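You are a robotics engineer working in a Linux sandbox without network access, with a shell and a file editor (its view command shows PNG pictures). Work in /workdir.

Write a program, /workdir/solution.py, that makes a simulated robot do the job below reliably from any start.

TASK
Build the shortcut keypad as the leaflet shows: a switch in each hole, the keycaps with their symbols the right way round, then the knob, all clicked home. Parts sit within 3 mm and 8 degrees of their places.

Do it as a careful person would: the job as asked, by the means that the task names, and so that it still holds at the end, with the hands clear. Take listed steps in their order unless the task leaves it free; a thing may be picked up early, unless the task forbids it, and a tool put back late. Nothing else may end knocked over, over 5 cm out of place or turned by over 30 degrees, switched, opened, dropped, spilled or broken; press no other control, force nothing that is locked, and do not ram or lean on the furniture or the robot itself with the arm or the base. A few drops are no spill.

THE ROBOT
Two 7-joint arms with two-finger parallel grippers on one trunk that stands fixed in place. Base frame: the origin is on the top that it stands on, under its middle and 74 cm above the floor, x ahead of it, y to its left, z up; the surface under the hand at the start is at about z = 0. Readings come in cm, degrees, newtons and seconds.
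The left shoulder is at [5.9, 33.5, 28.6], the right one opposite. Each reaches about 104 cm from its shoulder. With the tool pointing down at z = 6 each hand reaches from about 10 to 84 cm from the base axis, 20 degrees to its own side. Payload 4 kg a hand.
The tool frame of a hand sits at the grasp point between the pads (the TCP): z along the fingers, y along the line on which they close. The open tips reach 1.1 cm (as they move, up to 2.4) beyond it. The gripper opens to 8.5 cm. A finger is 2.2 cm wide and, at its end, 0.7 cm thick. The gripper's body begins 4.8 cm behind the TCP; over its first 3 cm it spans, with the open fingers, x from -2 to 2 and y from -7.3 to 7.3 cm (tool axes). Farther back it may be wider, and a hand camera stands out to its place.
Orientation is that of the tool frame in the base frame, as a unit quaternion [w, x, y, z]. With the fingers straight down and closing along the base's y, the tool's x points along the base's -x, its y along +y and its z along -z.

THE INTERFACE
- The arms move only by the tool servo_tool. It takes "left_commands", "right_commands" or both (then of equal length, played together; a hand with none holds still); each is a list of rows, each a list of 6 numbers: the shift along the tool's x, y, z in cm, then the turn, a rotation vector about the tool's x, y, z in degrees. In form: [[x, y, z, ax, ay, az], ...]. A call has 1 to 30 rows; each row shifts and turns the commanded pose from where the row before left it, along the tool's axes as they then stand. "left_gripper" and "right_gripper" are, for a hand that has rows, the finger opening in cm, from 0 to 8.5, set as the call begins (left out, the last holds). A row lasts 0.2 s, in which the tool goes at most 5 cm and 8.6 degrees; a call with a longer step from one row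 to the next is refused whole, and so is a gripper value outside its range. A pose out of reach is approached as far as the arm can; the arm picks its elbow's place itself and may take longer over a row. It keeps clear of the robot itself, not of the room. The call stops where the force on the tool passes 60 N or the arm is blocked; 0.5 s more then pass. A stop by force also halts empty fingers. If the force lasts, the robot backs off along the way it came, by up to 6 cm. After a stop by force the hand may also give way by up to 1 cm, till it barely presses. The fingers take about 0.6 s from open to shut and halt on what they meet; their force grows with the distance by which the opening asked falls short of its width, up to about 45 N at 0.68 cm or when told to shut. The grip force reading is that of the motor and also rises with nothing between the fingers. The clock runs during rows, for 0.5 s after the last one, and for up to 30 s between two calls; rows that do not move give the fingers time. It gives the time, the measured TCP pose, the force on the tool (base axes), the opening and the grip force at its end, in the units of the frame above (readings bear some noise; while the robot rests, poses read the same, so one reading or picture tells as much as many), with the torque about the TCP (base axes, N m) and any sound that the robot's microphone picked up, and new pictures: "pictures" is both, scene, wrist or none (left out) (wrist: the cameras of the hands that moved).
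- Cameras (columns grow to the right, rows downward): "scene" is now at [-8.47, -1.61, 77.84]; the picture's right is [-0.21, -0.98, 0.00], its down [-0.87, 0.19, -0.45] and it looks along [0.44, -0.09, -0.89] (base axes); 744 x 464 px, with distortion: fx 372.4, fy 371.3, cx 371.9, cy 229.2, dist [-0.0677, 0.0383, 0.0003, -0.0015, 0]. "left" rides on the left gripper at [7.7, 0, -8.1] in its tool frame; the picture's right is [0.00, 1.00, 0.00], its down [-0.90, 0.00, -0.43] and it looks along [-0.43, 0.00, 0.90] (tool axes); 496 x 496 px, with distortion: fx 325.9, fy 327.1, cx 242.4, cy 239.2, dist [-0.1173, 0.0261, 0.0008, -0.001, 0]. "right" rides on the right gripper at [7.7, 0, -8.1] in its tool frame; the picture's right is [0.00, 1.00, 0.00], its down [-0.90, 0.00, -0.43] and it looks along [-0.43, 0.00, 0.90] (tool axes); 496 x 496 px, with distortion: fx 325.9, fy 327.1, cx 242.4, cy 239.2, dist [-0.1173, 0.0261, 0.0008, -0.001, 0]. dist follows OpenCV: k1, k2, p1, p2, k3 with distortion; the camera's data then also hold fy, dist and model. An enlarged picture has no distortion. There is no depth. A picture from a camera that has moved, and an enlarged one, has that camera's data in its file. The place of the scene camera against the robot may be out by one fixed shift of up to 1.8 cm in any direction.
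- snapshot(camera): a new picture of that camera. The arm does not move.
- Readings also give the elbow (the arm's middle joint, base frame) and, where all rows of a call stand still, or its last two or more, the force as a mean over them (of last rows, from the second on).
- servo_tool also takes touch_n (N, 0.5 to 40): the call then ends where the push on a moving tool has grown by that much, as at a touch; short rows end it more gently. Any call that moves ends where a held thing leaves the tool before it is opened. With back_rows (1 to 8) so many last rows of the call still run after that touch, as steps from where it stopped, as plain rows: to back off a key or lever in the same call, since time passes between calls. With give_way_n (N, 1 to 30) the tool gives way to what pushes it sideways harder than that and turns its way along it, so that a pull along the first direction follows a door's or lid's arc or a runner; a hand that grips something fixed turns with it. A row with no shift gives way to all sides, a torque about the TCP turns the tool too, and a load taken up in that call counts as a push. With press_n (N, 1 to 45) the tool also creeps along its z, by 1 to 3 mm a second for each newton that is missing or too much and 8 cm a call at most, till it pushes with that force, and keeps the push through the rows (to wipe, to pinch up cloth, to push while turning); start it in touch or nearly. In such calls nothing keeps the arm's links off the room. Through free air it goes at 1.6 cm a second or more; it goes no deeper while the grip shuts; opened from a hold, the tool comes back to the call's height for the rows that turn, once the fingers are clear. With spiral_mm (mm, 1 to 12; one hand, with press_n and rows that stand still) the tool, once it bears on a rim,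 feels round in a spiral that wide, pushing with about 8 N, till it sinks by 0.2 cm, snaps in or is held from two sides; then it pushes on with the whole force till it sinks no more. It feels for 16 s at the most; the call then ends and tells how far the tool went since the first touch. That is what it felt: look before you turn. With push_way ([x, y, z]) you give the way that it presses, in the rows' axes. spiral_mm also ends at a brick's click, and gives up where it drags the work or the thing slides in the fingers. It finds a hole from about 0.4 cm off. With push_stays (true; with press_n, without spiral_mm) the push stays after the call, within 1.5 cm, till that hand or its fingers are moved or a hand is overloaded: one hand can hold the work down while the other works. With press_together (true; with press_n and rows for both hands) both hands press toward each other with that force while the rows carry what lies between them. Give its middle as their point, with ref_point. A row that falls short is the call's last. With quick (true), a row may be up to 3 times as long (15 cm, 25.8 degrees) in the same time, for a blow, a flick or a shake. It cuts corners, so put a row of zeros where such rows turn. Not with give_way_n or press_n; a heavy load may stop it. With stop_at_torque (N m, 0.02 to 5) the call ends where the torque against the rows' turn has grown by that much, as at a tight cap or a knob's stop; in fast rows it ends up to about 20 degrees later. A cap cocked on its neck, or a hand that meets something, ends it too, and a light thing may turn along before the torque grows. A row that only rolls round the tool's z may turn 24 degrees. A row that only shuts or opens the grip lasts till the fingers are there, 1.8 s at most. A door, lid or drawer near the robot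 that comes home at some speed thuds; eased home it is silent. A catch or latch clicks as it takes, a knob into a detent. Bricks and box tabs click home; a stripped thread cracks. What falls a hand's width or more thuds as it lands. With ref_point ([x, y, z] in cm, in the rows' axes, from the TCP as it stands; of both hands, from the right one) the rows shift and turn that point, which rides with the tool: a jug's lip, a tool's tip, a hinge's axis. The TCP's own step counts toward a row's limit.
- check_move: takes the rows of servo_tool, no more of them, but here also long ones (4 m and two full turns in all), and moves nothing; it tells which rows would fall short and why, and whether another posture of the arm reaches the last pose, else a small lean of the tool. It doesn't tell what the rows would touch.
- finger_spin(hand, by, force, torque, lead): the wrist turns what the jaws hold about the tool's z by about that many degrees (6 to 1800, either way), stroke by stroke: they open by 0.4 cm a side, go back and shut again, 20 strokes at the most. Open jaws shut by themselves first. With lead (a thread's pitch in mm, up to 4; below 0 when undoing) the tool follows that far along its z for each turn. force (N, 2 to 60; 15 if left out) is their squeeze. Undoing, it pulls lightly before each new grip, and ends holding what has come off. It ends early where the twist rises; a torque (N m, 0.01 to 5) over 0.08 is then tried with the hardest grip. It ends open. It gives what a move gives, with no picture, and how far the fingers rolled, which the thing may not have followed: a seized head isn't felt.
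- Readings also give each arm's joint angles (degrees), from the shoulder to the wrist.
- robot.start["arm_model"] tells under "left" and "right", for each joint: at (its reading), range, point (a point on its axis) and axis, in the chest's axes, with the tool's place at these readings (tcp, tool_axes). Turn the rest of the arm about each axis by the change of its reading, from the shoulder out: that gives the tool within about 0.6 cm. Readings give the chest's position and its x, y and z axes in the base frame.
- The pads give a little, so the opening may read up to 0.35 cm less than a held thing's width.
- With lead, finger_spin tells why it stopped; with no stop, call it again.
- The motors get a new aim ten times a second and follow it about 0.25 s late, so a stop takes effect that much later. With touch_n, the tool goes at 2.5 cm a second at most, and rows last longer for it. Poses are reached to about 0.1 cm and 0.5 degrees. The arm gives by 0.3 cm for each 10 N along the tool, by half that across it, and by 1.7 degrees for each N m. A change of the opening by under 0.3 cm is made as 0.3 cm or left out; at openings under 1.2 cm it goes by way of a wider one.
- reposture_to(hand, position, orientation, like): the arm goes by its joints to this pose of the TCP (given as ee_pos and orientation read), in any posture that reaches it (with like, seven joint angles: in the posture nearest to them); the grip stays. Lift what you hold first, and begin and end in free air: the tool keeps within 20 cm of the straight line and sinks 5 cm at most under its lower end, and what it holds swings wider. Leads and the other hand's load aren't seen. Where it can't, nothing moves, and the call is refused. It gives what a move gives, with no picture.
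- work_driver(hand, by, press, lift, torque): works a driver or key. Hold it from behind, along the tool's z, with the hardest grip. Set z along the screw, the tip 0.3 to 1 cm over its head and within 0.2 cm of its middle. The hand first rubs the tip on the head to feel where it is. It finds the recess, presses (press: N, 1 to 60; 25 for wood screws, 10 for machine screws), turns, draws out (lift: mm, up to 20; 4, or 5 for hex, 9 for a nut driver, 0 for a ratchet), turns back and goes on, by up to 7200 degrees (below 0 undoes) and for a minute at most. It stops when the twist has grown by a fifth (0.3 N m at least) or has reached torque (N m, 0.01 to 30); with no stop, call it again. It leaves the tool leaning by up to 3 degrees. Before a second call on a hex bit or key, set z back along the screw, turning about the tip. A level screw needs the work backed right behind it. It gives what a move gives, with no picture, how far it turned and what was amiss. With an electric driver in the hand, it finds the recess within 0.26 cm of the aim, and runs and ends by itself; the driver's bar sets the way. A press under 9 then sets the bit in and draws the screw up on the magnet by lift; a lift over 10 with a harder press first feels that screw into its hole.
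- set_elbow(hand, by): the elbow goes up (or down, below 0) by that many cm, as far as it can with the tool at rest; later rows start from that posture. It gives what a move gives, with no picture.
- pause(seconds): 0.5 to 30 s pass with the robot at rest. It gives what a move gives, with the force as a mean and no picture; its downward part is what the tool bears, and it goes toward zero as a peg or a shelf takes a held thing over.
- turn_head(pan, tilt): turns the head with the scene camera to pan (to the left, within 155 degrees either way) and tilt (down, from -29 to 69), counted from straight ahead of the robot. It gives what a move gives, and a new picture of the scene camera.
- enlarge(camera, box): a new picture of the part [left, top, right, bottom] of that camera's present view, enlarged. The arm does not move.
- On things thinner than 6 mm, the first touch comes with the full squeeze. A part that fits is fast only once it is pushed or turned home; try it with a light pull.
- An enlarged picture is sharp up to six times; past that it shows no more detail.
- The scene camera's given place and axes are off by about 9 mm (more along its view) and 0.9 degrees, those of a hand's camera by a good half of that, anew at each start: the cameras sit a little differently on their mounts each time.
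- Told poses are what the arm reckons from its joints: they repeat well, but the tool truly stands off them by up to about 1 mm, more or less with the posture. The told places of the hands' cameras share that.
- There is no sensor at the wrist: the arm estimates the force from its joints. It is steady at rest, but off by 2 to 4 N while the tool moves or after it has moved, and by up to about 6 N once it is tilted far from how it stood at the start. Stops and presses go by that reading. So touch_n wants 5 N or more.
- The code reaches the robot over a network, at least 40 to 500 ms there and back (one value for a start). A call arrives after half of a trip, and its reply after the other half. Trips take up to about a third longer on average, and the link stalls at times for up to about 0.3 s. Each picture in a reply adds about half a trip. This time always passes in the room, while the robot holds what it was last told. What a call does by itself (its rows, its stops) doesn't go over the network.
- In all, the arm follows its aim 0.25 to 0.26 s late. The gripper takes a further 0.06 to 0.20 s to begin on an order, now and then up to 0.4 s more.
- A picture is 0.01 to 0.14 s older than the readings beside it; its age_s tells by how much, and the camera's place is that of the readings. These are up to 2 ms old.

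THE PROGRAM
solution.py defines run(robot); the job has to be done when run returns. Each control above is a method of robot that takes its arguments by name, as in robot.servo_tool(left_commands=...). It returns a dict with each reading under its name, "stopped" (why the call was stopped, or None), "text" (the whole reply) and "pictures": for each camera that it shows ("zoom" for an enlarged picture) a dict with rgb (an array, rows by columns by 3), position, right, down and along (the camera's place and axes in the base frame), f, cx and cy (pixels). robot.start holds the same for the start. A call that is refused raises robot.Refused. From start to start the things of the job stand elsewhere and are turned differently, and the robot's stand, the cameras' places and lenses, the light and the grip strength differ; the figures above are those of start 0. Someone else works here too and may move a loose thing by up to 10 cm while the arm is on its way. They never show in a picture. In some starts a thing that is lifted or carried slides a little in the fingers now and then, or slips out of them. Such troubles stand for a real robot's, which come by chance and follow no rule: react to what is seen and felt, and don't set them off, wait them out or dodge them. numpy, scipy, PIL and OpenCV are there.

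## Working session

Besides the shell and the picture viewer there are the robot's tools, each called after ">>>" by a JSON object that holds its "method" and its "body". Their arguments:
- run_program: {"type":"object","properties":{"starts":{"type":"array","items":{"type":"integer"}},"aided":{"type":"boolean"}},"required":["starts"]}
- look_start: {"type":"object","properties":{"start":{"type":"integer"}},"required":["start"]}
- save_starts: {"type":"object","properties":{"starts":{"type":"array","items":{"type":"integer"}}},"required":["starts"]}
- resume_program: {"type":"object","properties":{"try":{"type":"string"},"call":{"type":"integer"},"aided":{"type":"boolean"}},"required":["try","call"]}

Start 0 reads:
t: 0.0
left_ee_pos: [42.58, 17.43, 25.88]
left_orientation: [0.0, 0.0, 1.0, 0.0]
left_force: [0.0, 0.0, 0.0]
left_wrist_torque: [0.0, 0.0, 0.0]
left_finger_gap: 8.51
left_grip_force: 0.0
left_joint angles: [-8.6, 20.0, -42.5, 97.2, 14.4, 68.4, 142.4]
left_elbow: [19.7, 35.82, 68.29]
right_ee_pos: [49.45, -22.55, 24.67]
right_orientation: [0.001, 0.0, 1.0, 0.0]
right_force: [0.0, 0.0, 0.0]
right_wrist_torque: [0.0, 0.0, 0.0]
right_finger_gap: 8.51
right_grip_force: 0.2
right_joint angles: [-23.3, 34.0, -60.2, 89.4, 30.3, 74.3, 139.0]
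right_elbow: [26.9, -42.89, 63.82]
chest position: [0.0, -0.01, 28.56]
chest axes: [[1.0, 0.0004, 0.0], [-0.0004, 1.0, 0.0], [0.0, 0.0, 1.0]]
head pan, tilt: [-12.0, 63.1]
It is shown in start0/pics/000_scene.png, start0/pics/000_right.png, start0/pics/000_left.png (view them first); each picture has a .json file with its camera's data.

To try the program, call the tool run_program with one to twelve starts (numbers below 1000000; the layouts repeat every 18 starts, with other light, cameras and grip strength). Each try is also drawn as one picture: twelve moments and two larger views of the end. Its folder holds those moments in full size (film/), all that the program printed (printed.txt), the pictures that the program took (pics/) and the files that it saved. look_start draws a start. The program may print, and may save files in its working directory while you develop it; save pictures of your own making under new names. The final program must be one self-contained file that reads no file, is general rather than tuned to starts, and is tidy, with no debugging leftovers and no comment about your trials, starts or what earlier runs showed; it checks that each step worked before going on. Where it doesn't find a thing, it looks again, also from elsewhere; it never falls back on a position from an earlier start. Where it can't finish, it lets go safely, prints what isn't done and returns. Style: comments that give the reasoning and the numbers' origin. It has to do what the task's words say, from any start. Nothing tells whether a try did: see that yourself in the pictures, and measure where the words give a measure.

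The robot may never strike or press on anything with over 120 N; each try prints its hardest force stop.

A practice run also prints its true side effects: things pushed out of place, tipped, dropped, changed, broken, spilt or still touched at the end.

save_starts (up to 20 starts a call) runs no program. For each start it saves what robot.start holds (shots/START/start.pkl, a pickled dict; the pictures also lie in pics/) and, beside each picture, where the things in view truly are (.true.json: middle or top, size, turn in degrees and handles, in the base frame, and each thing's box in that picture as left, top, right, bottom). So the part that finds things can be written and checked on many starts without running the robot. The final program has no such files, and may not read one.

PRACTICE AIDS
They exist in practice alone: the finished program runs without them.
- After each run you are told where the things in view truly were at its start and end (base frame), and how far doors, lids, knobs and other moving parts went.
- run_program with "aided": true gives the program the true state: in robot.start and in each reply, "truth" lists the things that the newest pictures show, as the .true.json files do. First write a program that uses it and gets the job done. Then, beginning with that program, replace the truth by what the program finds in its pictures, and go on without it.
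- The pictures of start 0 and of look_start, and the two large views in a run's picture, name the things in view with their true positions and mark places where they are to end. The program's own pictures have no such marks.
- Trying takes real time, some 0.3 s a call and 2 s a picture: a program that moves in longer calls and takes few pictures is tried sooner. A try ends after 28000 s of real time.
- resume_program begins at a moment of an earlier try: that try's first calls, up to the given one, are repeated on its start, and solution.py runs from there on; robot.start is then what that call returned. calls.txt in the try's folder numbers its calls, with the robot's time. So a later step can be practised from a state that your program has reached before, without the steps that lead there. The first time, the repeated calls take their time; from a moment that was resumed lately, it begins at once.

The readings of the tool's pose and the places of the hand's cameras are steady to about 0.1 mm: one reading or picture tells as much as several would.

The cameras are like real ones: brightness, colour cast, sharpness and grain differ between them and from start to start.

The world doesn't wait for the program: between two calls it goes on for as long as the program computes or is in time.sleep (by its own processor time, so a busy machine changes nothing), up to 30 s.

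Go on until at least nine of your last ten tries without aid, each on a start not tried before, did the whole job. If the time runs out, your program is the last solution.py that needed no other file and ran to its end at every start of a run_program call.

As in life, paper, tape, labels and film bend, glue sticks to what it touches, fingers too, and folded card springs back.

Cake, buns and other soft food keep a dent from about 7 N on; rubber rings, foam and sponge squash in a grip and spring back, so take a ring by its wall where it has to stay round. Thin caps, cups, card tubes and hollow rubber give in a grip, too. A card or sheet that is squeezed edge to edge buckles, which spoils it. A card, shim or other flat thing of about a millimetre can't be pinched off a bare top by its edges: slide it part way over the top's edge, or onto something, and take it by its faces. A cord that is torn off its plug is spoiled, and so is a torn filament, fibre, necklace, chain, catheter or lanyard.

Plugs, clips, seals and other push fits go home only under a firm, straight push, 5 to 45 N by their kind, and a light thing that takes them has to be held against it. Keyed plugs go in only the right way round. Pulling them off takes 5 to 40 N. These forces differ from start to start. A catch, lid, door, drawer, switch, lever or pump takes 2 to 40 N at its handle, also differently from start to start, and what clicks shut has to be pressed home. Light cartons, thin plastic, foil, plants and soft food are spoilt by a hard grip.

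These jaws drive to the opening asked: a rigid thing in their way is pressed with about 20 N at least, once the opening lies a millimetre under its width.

```bash
cd /workdir; ls -laR . | head -50; cat start0/pics/*.json; nproc; free -g; python3 -c "import cv2, scipy, numpy; print(cv2.__version__, scipy.__version__, numpy.__version__)"
```

```text
.:
total 16
drwxr-xr-x  4 agent agent 4096 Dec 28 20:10 .
drwxr-xr-x 22 root  root  4096 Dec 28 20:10 ..
drwxr-xr-x  2 agent agent 4096 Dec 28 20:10 pics
drwxr-xr-x  3 agent agent 4096 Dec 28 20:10 start0

./pics:
total 8
drwxr-xr-x 2 agent agent 4096 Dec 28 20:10 .
drwxr-xr-x 4 agent agent 4096 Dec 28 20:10 ..

./start0:
total 12
drwxr-xr-x 3 agent agent 4096 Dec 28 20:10 .
drwxr-xr-x 4 agent agent 4096 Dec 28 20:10 ..
drwxr-xr-x 2 agent agent 4096 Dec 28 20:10 pics

./start0/pics:
total 1064
drwxr-xr-x 2 agent agent   4096 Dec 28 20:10 .
drwxr-xr-x 3 agent agent   4096 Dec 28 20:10 ..
-rw-r--r-- 1 agent agent    270 Jan  1  1970 000_left.json
-rw-r--r-- 1 agent agent 326472 Jan  1  1970 000_left.png
-rw-r--r-- 1 agent agent    268 Jan  1  1970 000_right.json
-rw-r--r-- 1 agent agent 271353 Jan  1  1970 000_right.png
-rw-r--r-- 1 agent agent    275 Jan  1  1970 000_scene.json
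-rw-r--r-- 1 agent agent 466234 Jan  1  1970 000_scene.png
{"position": [34.89, 17.53, 34.0], "right": [-0.0017, 1.0, -0.0004], "down": [0.9034, 0.0017, 0.4289], "along": [0.4289, 0.0004, -0.9034], "f": 325.9, "cx": 242.4, "cy": 239.2, "fy": 327.1, "dist": [-0.1173, 0.0261, 0.0008, -0.001, 0], "model": "radial", "age_s": 0.091}{"position": [41.65, -22.57, 32.86], "right": [-0.0016, 1.0, 0.0], "down": [0.9029, 0.0014, 0.4298], "along": [0.4298, 0.0008, -0.9029], "f": 325.9, "cx": 242.4, "cy": 239.2, "fy": 327.1, "dist": [-0.1173, 0.0261, 0.0008, -0.001, 0], "model": "radial", "age_s": 0.106}{"position": [-8.47, -1.61, 77.84], "right": [-0.2078, -0.9782, 0.0], "down": [-0.8722, 0.1853, -0.4527], "along": [0.4428, -0.0941, -0.8917], "f": 372.4, "cx": 371.9, "cy": 229.2, "fy": 371.3, "dist": [-0.0677, 0.0383, 0.0003, -0.0015, 0], "model": "radial", "age_s": 0.117}2
               total        used        free      shared  buff/cache   available
Mem:               3           0           3           0           0           3
Swap:              0           0           0
4.12.0 1.16.1 2.3.5
```

View /workdir/start0/pics/000_scene.png

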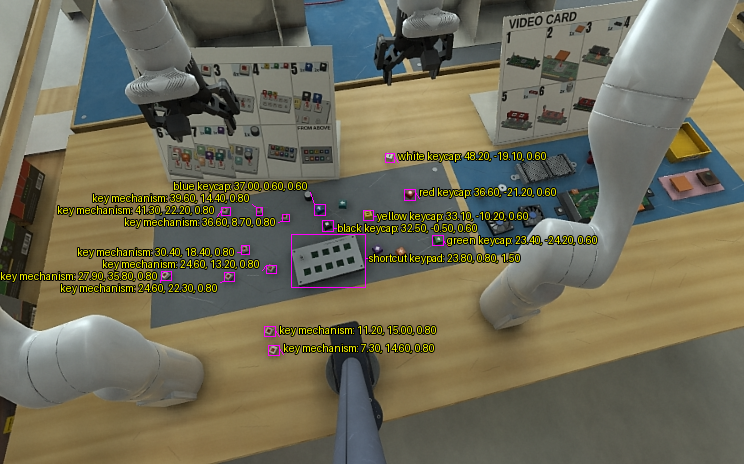

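View /workdir/start0/pics/000_right.png

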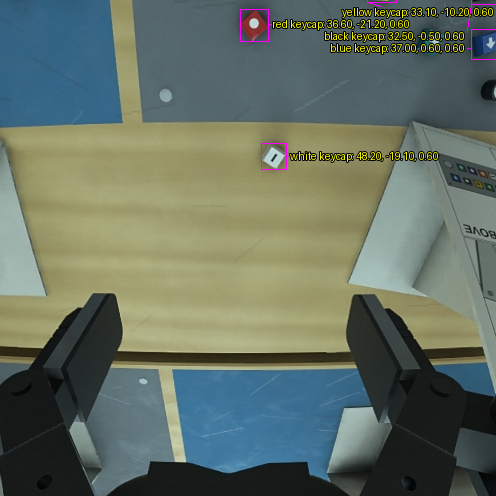

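View /workdir/start0/pics/000_left.png

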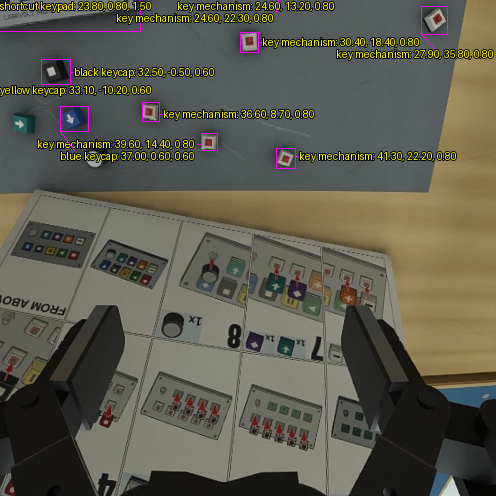

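>>> {"method": "save_starts", "body": {"starts": [0,1,2,3,4,5,6,7,8,9,10,11,12,13,14,15,16,17]}}

```text
shots/0: start.pkl, pics/000_scene.true.json, pics/000_right.true.json, pics/000_left.true.json
shots/1: start.pkl, pics/000_scene.true.json, pics/000_right.true.json, pics/000_left.true.json
shots/2: start.pkl, pics/000_scene.true.json, pics/000_right.true.json, pics/000_left.true.json
shots/3: start.pkl, pics/000_scene.true.json, pics/000_right.true.json, pics/000_left.true.json
shots/4: start.pkl, pics/000_scene.true.json, pics/000_right.true.json, pics/000_left.true.json
shots/5: start.pkl, pics/000_scene.true.json, pics/000_right.true.json, pics/000_left.true.json
shots/6: start.pkl, pics/000_scene.true.json, pics/000_right.true.json, pics/000_left.true.json
shots/7: start.pkl, pics/000_scene.true.json, pics/000_right.true.json, pics/000_left.true.json
shots/8: start.pkl, pics/000_scene.true.json, pics/000_right.true.json, pics/000_left.true.json
shots/9: start.pkl, pics/000_scene.true.json, pics/000_right.true.json, pics/000_left.true.json
shots/10: start.pkl, pics/000_scene.true.json, pics/000_right.true.json, pics/000_left.true.json
shots/11: start.pkl, pics/000_scene.true.json, pics/000_right.true.json, pics/000_left.true.json
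shots/12: start.pkl, pics/000_scene.true.json, pics/000_right.true.json, pics/000_left.true.json
shots/13: start.pkl, pics/000_scene.true.json, pics/000_right.true.json, pics/000_left.true.json
shots/14: start.pkl, pics/000_scene.true.json, pics/000_right.true.json, pics/000_left.true.json
shots/15: start.pkl, pics/000_scene.true.json, pics/000_right.true.json, pics/000_left.true.json
shots/16: start.pkl, pics/000_scene.true.json, pics/000_right.true.json, pics/000_left.true.json
shots/17: start.pkl, pics/000_scene.true.json, pics/000_right.true.json, pics/000_left.true.json
```

```bash
cd /workdir; ls -R shots/0; cat shots/0/pics/000_scene.true.json; echo; python3 -c "
import pickle
s=pickle.load(open('shots/0/start.pkl','rb'))
for k,v in s.items():
    if k=='pictures':
        for c,p in v.items(): print(c,{a:(b.shape if hasattr(b,'shape') else b) for a,b in p.items()})
    else: print(k,':',v)
"
```

```text
shots/0:
pics
start.pkl

shots/0/pics:
000_left.json
000_left.png
000_left.true.json
000_right.json
000_right.png
000_right.true.json
000_scene.json
000_scene.png
000_scene.true.json
{"time_s": 0.0, "things": [{"name": "shortcut keypad", "centre": [23.8, 0.8, 1.5], "size": [14.4, 8.4, 2.9], "yaw": 93.0, "tilt": 0, "foot_top_z": [0.0, 2.9], "box": [291, 234, 365, 287]}, {"name": "key mechanism", "centre": [24.6, 13.2, 0.8], "size": [1.6, 1.6, 1.5], "yaw": -131.0, "tilt": 0, "foot_top_z": [0.0, 1.5], "box": [266, 265, 276, 273]}, {"name": "key mechanism", "centre": [41.3, 22.2, 0.8], "size": [1.6, 1.6, 1.5], "yaw": -110.0, "tilt": 0, "foot_top_z": [0.0, 1.5], "box": [221, 207, 230, 215]}, {"name": "key mechanism", "centre": [36.6, 8.7, 0.8], "size": [1.6, 1.6, 1.5], "yaw": -99.0, "tilt": 0, "foot_top_z": [0.0, 1.5], "box": [282, 214, 289, 221]}, {"name": "key mechanism",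 "centre": [30.4, 18.4, 0.8], "size": [1.6, 1.6, 1.5], "yaw": 95.0, "tilt": 0, "foot_top_z": [0.0, 1.5], "box": [241, 245, 249, 254]}, {"name": "key mechanism", "centre": [7.3, 14.6, 0.8], "size": [1.6, 1.6, 1.5], "yaw": 55.0, "tilt": 0, "foot_top_z": [0.0, 1.5], "box": [268, 345, 279, 355]}, {"name": "key mechanism", "centre": [24.6, 22.3, 0.8], "size": [1.6, 1.6, 1.5], "yaw": 50.0, "tilt": 0, "foot_top_z": [0.0, 1.5], "box": [224, 272, 234, 281]}, {"name": "key mechanism", "centre": [11.2, 15.0, 0.8], "size": [1.6, 1.6, 1.5], "yaw": -124.0, "tilt": 0, "foot_top_z": [0.0, 1.5], "box": [264, 326, 275, 336]}, {"name": "key mechanism", "centre": [39.6, 14.4, 0.8], "size": [1.6, 1.6, 1.5], "yaw": -4.0, "tilt": 0, "foot_top_z": [0.0, 1.5], "box": [256, 207, 262, 215]}, {"name": "key mechanism", "centre": [27.9, 35.8, 0.8], "size": [1.6, 1.6, 1.5], "yaw": -140.0, "tilt": 0, "foot_top_z": [0.0, 1.5], "box": [161, 271, 171, 280]}, {"name": "red keycap", "centre": [36.6, -21.2, 0.6], "size": [1.8, 1.8, 1.2], "yaw": -140.0, "tilt": 0, "foot_top_z": [0.0, 1.3], "box": [404, 189, 415, 200]}, {"name": "green keycap", "centre": [23.4, -24.2, 0.6], "size": [1.8, 1.8, 1.2], "yaw": 91.0, "tilt": 0, "foot_top_z": [0.0, 1.3], "box": [432, 235, 443, 245]}, {"name": "yellow keycap", "centre": [33.1, -10.2, 0.6], "size": [1.8, 1.8, 1.2], "yaw": 1.0, "tilt": 0, "foot_top_z": [0.0, 1.3], "box": [363, 210, 373, 220]}, {"name": "black keycap", "centre": [32.5, -0.5, 0.6], "size": [1.8, 1.8, 1.2], "yaw": -78.0, "tilt": 0, "foot_top_z": [0.0, 1.3], "box": [322, 220, 333, 231]}, {"name": "blue keycap", "centre": [37.0, 0.6, 0.6], "size": [1.8, 1.8, 1.2], "yaw": -71.0, "tilt": 0, "foot_top_z": [0.0, 1.3], "box": [314, 204, 325, 215]}, {"name": "white keycap", "centre": [48.2, -19.1, 0.6], "size": [1.8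, 1.8, 1.2], "yaw": 148.0, "tilt": 0, "foot_top_z": [0.0, 1.3], "box": [385, 153, 394, 162]}]}
stopped : None
text : t: 0.0
left_ee_pos: [42.58, 17.43, 25.88]
left_orientation: [0.0, 0.0, 1.0, 0.0]
left_force: [0.0, 0.0, 0.0]
left_wrist_torque: [0.0, 0.0, 0.0]
left_finger_gap: 8.51
left_grip_force: 0.0
left_joint angles: [-8.6, 20.0, -42.5, 97.2, 14.4, 68.4, 142.4]
left_elbow: [19.7, 35.82, 68.29]
right_ee_pos: [49.45, -22.55, 24.67]
right_orientation: [0.001, 0.0, 1.0, 0.0]
right_force: [0.0, 0.0, 0.0]
right_wrist_torque: [0.0, 0.0, 0.0]
right_finger_gap: 8.51
right_grip_force: 0.2
right_joint angles: [-23.3, 34.0, -60.2, 89.4, 30.3, 74.3, 139.0]
right_elbow: [26.9, -42.89, 63.82]
chest position: [0.0, -0.01, 28.56]
chest axes: [[1.0, 0.0004, 0.0], [-0.0004, 1.0, 0.0], [0.0, 0.0, 1.0]]
head pan, tilt: [-12.0, 63.1]
t : 0.0
left_ee_pos : [42.58, 17.43, 25.88]
left_orientation : [0.0, 0.0, 1.0, 0.0]
left_force : [0.0, 0.0, 0.0]
left_wrist_torque : [0.0, 0.0, 0.0]
left_finger_gap : 8.51
left_grip_force : 0.0
left_joint angles : [-8.6, 20.0, -42.5, 97.2, 14.4, 68.4, 142.4]
left_elbow : [19.7, 35.82, 68.29]
right_ee_pos : [49.45, -22.55, 24.67]
right_orientation : [0.001, 0.0, 1.0, 0.0]
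right_force : [0.0, 0.0, 0.0]
right_wrist_torque : [0.0, 0.0, 0.0]
right_finger_gap : 8.51
right_grip_force : 0.2
right_joint angles : [-23.3, 34.0, -60.2, 89.4, 30.3, 74.3, 139.0]
right_elbow : [26.9, -42.89, 63.82]
chest position : [0.0, -0.01, 28.56]
chest axes : [[1.0, 0.0004, 0.0], [-0.0004, 1.0, 0.0], [0.0, 0.0, 1.0]]
head pan, tilt : [-12.0, 63.1]
scene {'position': (3,), 'right': (3,), 'down': (3,), 'along': (3,), 'f': 372.4, 'cx': 371.9, 'cy': 229.2, 'fy': 371.3, 'dist': (5,), 'model': 'radial', 'age_s': 0.117, 'rgb': (464, 744, 3)}
right {'position': (3,), 'right': (3,), 'down': (3,), 'along': (3,), 'f': 325.9, 'cx': 242.4, 'cy': 239.2, 'fy': 327.1, 'dist': (5,), 'model': 'radial', 'age_s': 0.106, 'rgb': (496, 496, 3)}
left {'position': (3,), 'right': (3,), 'down': (3,), 'along': (3,), 'f': 325.9, 'cx': 242.4, 'cy': 239.2, 'fy': 327.1, 'dist': (5,), 'model': 'radial', 'age_s': 0.091, 'rgb': (496, 496, 3)}
arm_model : {'left': {'at': [-8.59, 20.03, -42.5, 97.2, 14.42, 68.35, 142.44], 'range': [[-175.0, 175.0], [-126.0, 126.0], [-175.0, 175.0], [2.0, 145.0], [-175.0, 175.0], [-117.0, 117.0], [-175.0, 175.0]], 'point': [[6.0, 33.0, -12.83], [5.92, 33.53, 0.0], [12.95, 35.24, 19.77], [19.74, 35.79, 39.68], [34.78, 23.45, 32.15], [42.58, 17.44, 28.25], [42.57, 17.42, 11.5]], 'axis': [[0.0, 0.0, -1.0], [-0.1493, 0.9888, 0.0], [0.3387, 0.0511, 0.9395], [0.5175, 0.8238, -0.2314], [0.7371, -0.5666, -0.3683], [0.6094, 0.7928, 0.0001], [0.0005, -0.0003, -1.0]], 'slides': [False, False, False, False, False, False, False], 'tcp': [42.58, 17.42, -2.7], 'tool_axes': [[-1.0, -0.0002, -0.0005], [-0.0002, 1.0, -0.0003], [0.0005, -0.0003, -1.0]]}, 'right': {'at': [-23.29, 34.0, -60.17, 89.37, 30.3, 74.33, 139.04], 'range': [[-175.0, 175.0], [-126.0, 126.0], [-175.0, 175.0], [2.0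, 145.0], [-175.0, 175.0], [-117.0, 117.0], [-175.0, 175.0]], 'point': [[6.0, -33.0, -12.83], [5.79, -33.49, 0.0], [16.34, -38.73, 17.44], [26.85, -42.91, 35.2], [41.72, -29.28, 29.9], [49.41, -22.58, 27.05], [49.42, -22.57, 10.3]], 'axis': [[0.0, 0.0, 1.0], [0.3954, 0.9185, 0.0], [-0.5136, 0.2211, -0.829], [-0.4639, 0.7413, 0.4851], [-0.7274, -0.6312, 0.269], [-0.6556, 0.7551, -0.001], [-0.0015, 0.0001, 1.0]], 'slides': [False, False, False, False, False, False, False], 'tcp': [49.45, -22.57, -3.9], 'tool_axes': [[-1.0, -0.0001, -0.0015], [-0.0001, 1.0, -0.0001], [0.0015, -0.0001, -1.0]]}}
```

```bash
cd /workdir; mkdir -p tmp; python3 -c "
import pickle, cv2, numpy as np, json
for g in range(5):
    ims=[]
    for i in range(4*g,min(4*g+4,18)):
        s=pickle.load(open(f'shots/{i}/start.pkl','rb'))
        im=s['pictures']['scene']['rgb'][:,:,::-1].copy()
        cv2.putText(im,str(i),(5,25),0,0.9,(0,0,255),2)
        ims.append(im)
    while len(ims)<4: ims.append(ims[0]*0)
    cv2.imwrite(f'tmp/sc{g}.png',np.vstack([np.hstack(ims[:2]),np.hstack(ims[2:])]))
for i in range(18):
    s=pickle.load(open(f'shots/{i}/start.pkl','rb'))
    T={}
    for c in ['scene','left','right']:
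        for t in json.load(open(f'shots/{i}/pics/000_{c}.true.json'))['things']:
            T[(t['name'],tuple(t['centre']))]=t
    print(i,s['left_ee_pos'],s['right_ee_pos'],s['head pan, tilt'],s['pictures']['scene']['position'],s['chest position'])
    for k,t in T.items():
        if t['name']=='shortcut keypad': print('   ',t['name'],t['centre'],t['size'],t['yaw'])
    print('    sw',[tuple(t['centre'][:2]) for t in T.values() if t['name']=='key mechanism'])
    print('    ',[(t['name'].replace(' keycap',''),tuple(t['centre'][:2])) for t in T.values() if t['name'] not in('key mechanism','shortcut keypad')])
"
```

```text
0 [42.58, 17.43, 25.88] [49.45, -22.55, 24.67] [-12.0, 63.1] [-8.47 -1.61 77.84] [0.0, -0.01, 28.56]
    shortcut keypad [23.8, 0.8, 1.5] [14.4, 8.4, 2.9] 93.0
    sw [(24.6, 13.2), (41.3, 22.2), (36.6, 8.7), (30.4, 18.4), (7.3, 14.6), (24.6, 22.3), (11.2, 15.0), (39.6, 14.4), (27.9, 35.8)]
     [('red', (36.6, -21.2)), ('green', (23.4, -24.2)), ('yellow', (33.1, -10.2)), ('black', (32.5, -0.5)), ('blue', (37.0, 0.6)), ('white', (48.2, -19.1))]
1 [44.97, 9.67, 28.13] [48.33, -24.94, 33.48] [10.2, 66.0] [-8.92  1.28 77.46] [0.0, -0.01, 28.58]
    shortcut keypad [43.5, -5.2, 1.5] [14.4, 8.4, 2.9] -3.0
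    sw [(43.6, 5.7), (44.2, -23.0), (38.3, -12.7), (53.3, -12.6), (17.1, -10.0), (26.7, 0.4), (15.5, 9.8), (14.4, -15.2), (38.3, 4.7)]
     [('red', (67.0, -15.2)), ('green', (76.7, -6.7)), ('yellow', (67.7, 1.9)), ('black', (53.8, -7.8)), ('blue', (54.6, -2.9)), ('white', (72.9, 12.8))]
2 [42.27, 18.02, 34.79] [49.01, -23.48, 28.9] [-12.5, 56.0] [-7.38 -1.9  78.87] [0.01, -0.0, 28.56]
    shortcut keypad [50.1, -8.1, 1.5] [14.4, 8.4, 2.9] 6.0
    sw [(32.8, -7.4), (39.1, -13.8), (20.8, -16.3), (47.4, 3.9), (42.9, 7.3), (28.3, -10.8), (54.7, 0.8), (29.5, -0.7), (27.9, -5.3)]
     [('red', (63.3, 3.0)), ('green', (76.6, -16.4)), ('yellow', (68.5, -0.9)), ('black', (50.3, -29.0)), ('blue', (61.6, -18.5)), ('white', (75.3, -9.1))]
3 [44.39, 11.9, 29.26] [47.59, -26.19, 29.71] [0.8, 56.1] [-7.19  0.12 78.85] [0.0, 0.01, 28.6]
    shortcut keypad [41.6, -10.8, 1.5] [14.4, 8.4, 2.9] 66.0
    sw [(48.0, 4.9), (28.7, 1.6), (43.8, 10.3), (56.0, -18.2), (21.6, -2.3), (33.7, 14.3), (62.1, 12.1), (24.9, 10.6), (30.9, -21.6)]
     [('red', (63.4, -13.0)), ('green', (62.7, -19.5)), ('yellow', (54.8, -7.3)), ('black', (61.5, -3.6)), ('blue', (52.2, -12.7)), ('white', (78.7, 1.6))]
4 [36.89, 7.65, 32.78] [45.69, -29.49, 24.95] [-39.6, 68.8] [-10.83  -4.27  77.13] [-0.0, -0.01, 28.58]
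    shortcut keypad [29.3, -8.8, 1.5] [14.4, 8.4, 2.9] 25.0
    sw [(13.9, -5.2), (16.1, -9.5), (39.2, 1.8), (27.7, 3.2), (15.1, -17.5), (8.9, -4.1), (6.3, -20.7), (28.3, 8.1), (34.6, -21.5)]
     [('red', (61.5, -12.1)), ('green', (54.3, -28.9)), ('yellow', (40.9, -9.8)), ('black', (46.5, -24.5)), ('blue', (44.1, -3.6)), ('white', (55.5, -2.2))]
5 [41.91, 18.95, 32.63] [47.1, -27.24, 29.32] [5.9, 61.2] [-8.04  0.83 78.1 ] [0.0, -0.01, 28.58]
    shortcut keypad [41.5, -1.3, 1.5] [14.4, 8.4, 2.9] 15.0
    sw [(27.5, -16.3), (21.1, -1.7), (39.3, 15.3), (26.6, -1.3), (43.0, -11.4), (23.5, 9.5), (39.6, 10.0), (24.0, -12.0), (48.4, -15.0)]
     [('red', (68.1, -7.6)), ('green', (72.3, -3.1)), ('yellow', (62.2, 5.4)), ('black', (44.5, -18.0)), ('blue', (56.7, -13.5)), ('white', (78.2, -5.8))]
6 [43.4, 15.05, 25.2] [49.37, -22.67, 25.91] [15.5, 52.1] [-6.94  2.51 79.49] [-0.0, 0.01, 28.56]
    shortcut keypad [48.0, -5.5, 1.5] [14.4, 8.4, 2.9] 0.0
    sw [(27.2, -3.8), (35.3, -10.6), (32.8, -23.5), (37.7, 6.1), (37.0, -7.4), (32.1, -6.7), (41.6, 2.3), (29.6, -17.6), (18.1, 1.6)]
     [('red', (75.0, -6.0)), ('green', (79.8, -4.4)), ('yellow', (74.4, -0.2)), ('black', (60.4, -16.0)), ('blue', (51.1, 12.4)), ('white', (65.5, 7.4))]
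7 [54.17, 4.03, 32.23] [43.61, -39.53, 25.35] [-9.8, 64.3] [-8.62 -1.28 77.68] [-0.01, 0.02, 28.56]
    shortcut keypad [34.2, -17.3, 1.5] [14.4, 8.4, 2.9] -97.0
    sw [(47.5, 1.4), (22.4, -9.2), (36.2, -5.5), (27.3, -29.7), (15.5, -8.4), (22.2, -1.6), (7.8, 8.3), (34.1, -2.1), (26.8, 6.0)]
     [('red', (70.9, -10.7)), ('green', (59.1, -24.6)), ('yellow', (59.4, -0.4)), ('black', (41.4, -4.2)), ('blue', (41.9, -8.1)), ('white', (61.9, -8.0))]
8 [45.59, 6.47, 27.54] [43.53, -32.42, 29.8] [-5.8, 63.1] [-8.35 -0.79 77.83] [0.0, 0.0, 28.57]
    shortcut keypad [18.4, -5.8, 1.5] [14.4, 8.4, 2.9] 73.0
    sw [(13.9, 13.1), (32.1, 7.1), (23.5, 10.2), (36.8, 21.5), (21.9, 18.3), (22.3, 23.0), (40.7, 4.9), (9.4, 6.6), (32.6, 12.0)]
     [('red', (28.3, -36.4)), ('green', (11.9, -28.7)), ('yellow', (37.0, -25.1)), ('black', (31.4, -10.1)), ('blue', (21.4, -22.4)), ('white', (28.6, -42.3))]
9 [43.34, 15.37, 33.32] [46.97, -27.4, 30.76] [-13.8, 67.2] [-9.22 -1.68 77.32] [-0.0, -0.0, 28.58]
    shortcut keypad [21.6, -4.3, 1.5] [14.4, 8.4, 2.9] -47.0
    sw [(35.0, -6.3), (42.3, 3.2), (36.6, -10.0), (21.9, 25.4), (36.3, 10.8), (8.7, 6.1), (33.0, 4.0), (38.0, 0.0), (23.5, 11.1)]
     [('red', (17.4, -26.8)), ('green', (30.4, -30.5)), ('yellow', (41.4, -14.7)), ('black', (17.1, -20.4)), ('blue', (15.8, -15.5)), ('white', (45.4, -28.1))]
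10 [43.82, 14.0, 31.91] [49.21, -23.18, 28.23] [-7.2, 55.9] [-7.23 -1.11 78.89] [0.01, 0.01, 28.58]
    shortcut keypad [47.5, -12.5, 1.5] [14.4, 8.4, 2.9] 75.0
    sw [(56.5, -17.2), (56.3, -2.3), (26.4, -6.2), (42.2, 1.2), (37.3, -19.5), (44.2, 9.8), (34.9, 1.8), (23.8, -18.2), (31.0, 5.3)]
     [('red', (65.0, -11.3)), ('green', (65.1, -15.4)), ('yellow', (64.1, 8.8)), ('black', (61.1, 4.6)), ('blue', (61.7, -6.9)), ('white', (71.8, 1.8))]
11 [50.35, 20.39, 24.39] [49.19, -23.1, 25.49] [4.7, 68.8] [-9.32  0.54 77.13] [-0.01, 0.01, 28.6]
    shortcut keypad [20.1, 0.2, 1.5] [14.4, 8.4, 2.9] 178.0
    sw [(15.2, -18.5), (3.6, 25.4), (29.0, 8.2), (26.7, 18.5), (21.8, 18.1), (14.8, 24.1), (42.1, 23.2), (38.2, 16.5), (28.2, 13.9)]
     [('red', (15.6, -27.4)), ('green', (21.9, -23.7)), ('yellow', (42.5, -17.7)), ('black', (23.9, -9.6)), ('blue', (32.2, -11.9)), ('white', (45.1, -23.8))]
12 [44.33, 12.25, 25.59] [46.31, -28.57, 30.49] [-6.9, 57.6] [-7.48 -1.02 78.62] [0.0, 0.01, 28.58]
    shortcut keypad [44.1, -6.8, 1.5] [14.4, 8.4, 2.9] -87.0
    sw [(25.6, -15.2), (29.4, 1.8), (36.1, -25.8), (34.3, -8.0), (40.7, 11.8), (39.0, 7.1), (55.8, -12.7), (22.7, -9.5), (19.3, 9.6)]
     [('red', (66.9, 8.2)), ('green', (72.5, -16.4)), ('yellow', (52.4, 3.0)), ('black', (55.3, -0.9)), ('blue', (61.2, -3.0)), ('white', (68.9, -9.2))]
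13 [44.33, 12.3, 25.47] [47.59, -26.1, 27.17] [-11.1, 58.5] [-7.72 -1.63 78.48] [-0.01, 0.01, 28.56]
    shortcut keypad [48.2, -16.2, 1.5] [14.4, 8.4, 2.9] 84.0
    sw [(36.9, -1.7), (38.2, -7.4), (30.5, 4.5), (49.0, -1.6), (27.9, 11.4), (44.3, 1.6), (56.8, -17.7), (22.7, 9.1), (31.3, 11.6)]
     [('red', (70.4, 5.4)), ('green', (69.5, -13.4)), ('yellow', (55.0, -3.4)), ('black', (64.5, -15.0)), ('blue', (60.9, -4.0)), ('white', (69.5, -1.6))]
14 [42.93, 16.34, 31.17] [40.53, -21.73, 27.51] [1.0, 59.4] [-7.7   0.15 78.35] [-0.0, -0.01, 28.58]
    shortcut keypad [45.2, -5.6, 1.5] [14.4, 8.4, 2.9] 92.0
    sw [(36.0, -9.9), (15.9, 2.5), (13.6, -12.5), (38.7, 10.4), (37.1, -20.1), (25.1, 8.2), (55.8, 7.1), (29.6, -5.0), (39.3, 4.5)]
     [('red', (75.4, 4.2)), ('green', (67.6, -14.0)), ('yellow', (69.9, -4.9)), ('black', (54.8, -3.7)), ('blue', (59.0, 0.6)), ('white', (66.5, 4.1))]
15 [41.5, 19.66, 34.68] [40.51, -21.77, 28.65] [-3.6, 56.5] [-7.27 -0.54 78.78] [0.01, -0.02, 28.58]
    shortcut keypad [50.0, -5.0, 1.5] [14.4, 8.4, 2.9] 77.0
    sw [(19.2, 1.6), (26.2, -26.3), (32.9, -2.9), (41.8, 6.1), (19.3, 5.8), (30.8, 3.4), (40.9, -18.8), (22.7, -8.0), (41.2, 16.8)]
     [('red', (78.8, 3.0)), ('green', (68.2, -18.9)), ('yellow', (51.0, 14.0)), ('black', (53.3, -18.0)), ('blue', (61.9, -4.8)), ('white', (66.3, 7.5))]
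16 [43.12, 15.89, 33.56] [47.72, -25.87, 24.83] [2.4, 59.9] [-7.79  0.35 78.28] [0.02, -0.01, 28.58]
    shortcut keypad [43.4, -10.7, 1.5] [14.4, 8.4, 2.9] 58.0
    sw [(33.2, -9.0), (32.5, -22.5), (43.4, 1.8), (12.1, 6.5), (17.1, 7.3), (28.1, -12.0), (34.4, 6.1), (27.7, 10.0), (25.3, -4.2)]
     [('red', (68.7, 1.5)), ('green', (66.9, -7.0)), ('yellow', (62.7, 4.5)), ('black', (59.3, -6.9)), ('blue', (48.0, 3.7)), ('white', (72.6, -1.8))]
17 [44.03, 13.2, 34.29] [48.3, -24.99, 29.04] [1.8, 63.7] [-8.41  0.25 77.76] [-0.0, -0.01, 28.59]
    shortcut keypad [46.0, -4.6, 1.5] [14.4, 8.4, 2.9] -6.0
    sw [(23.2, -9.8), (57.9, 2.2), (26.1, -5.5), (31.7, 11.8), (44.7, 9.6), (15.2, 12.7), (31.2, -3.1), (46.8, -15.8), (14.2, -2.5)]
     [('red', (72.4, 3.4)), ('green', (73.4, -14.3)), ('yellow', (73.7, -4.5)), ('black', (51.0, 6.5)), ('blue', (58.4, -3.2)), ('white', (77.7, -4.0))]
```

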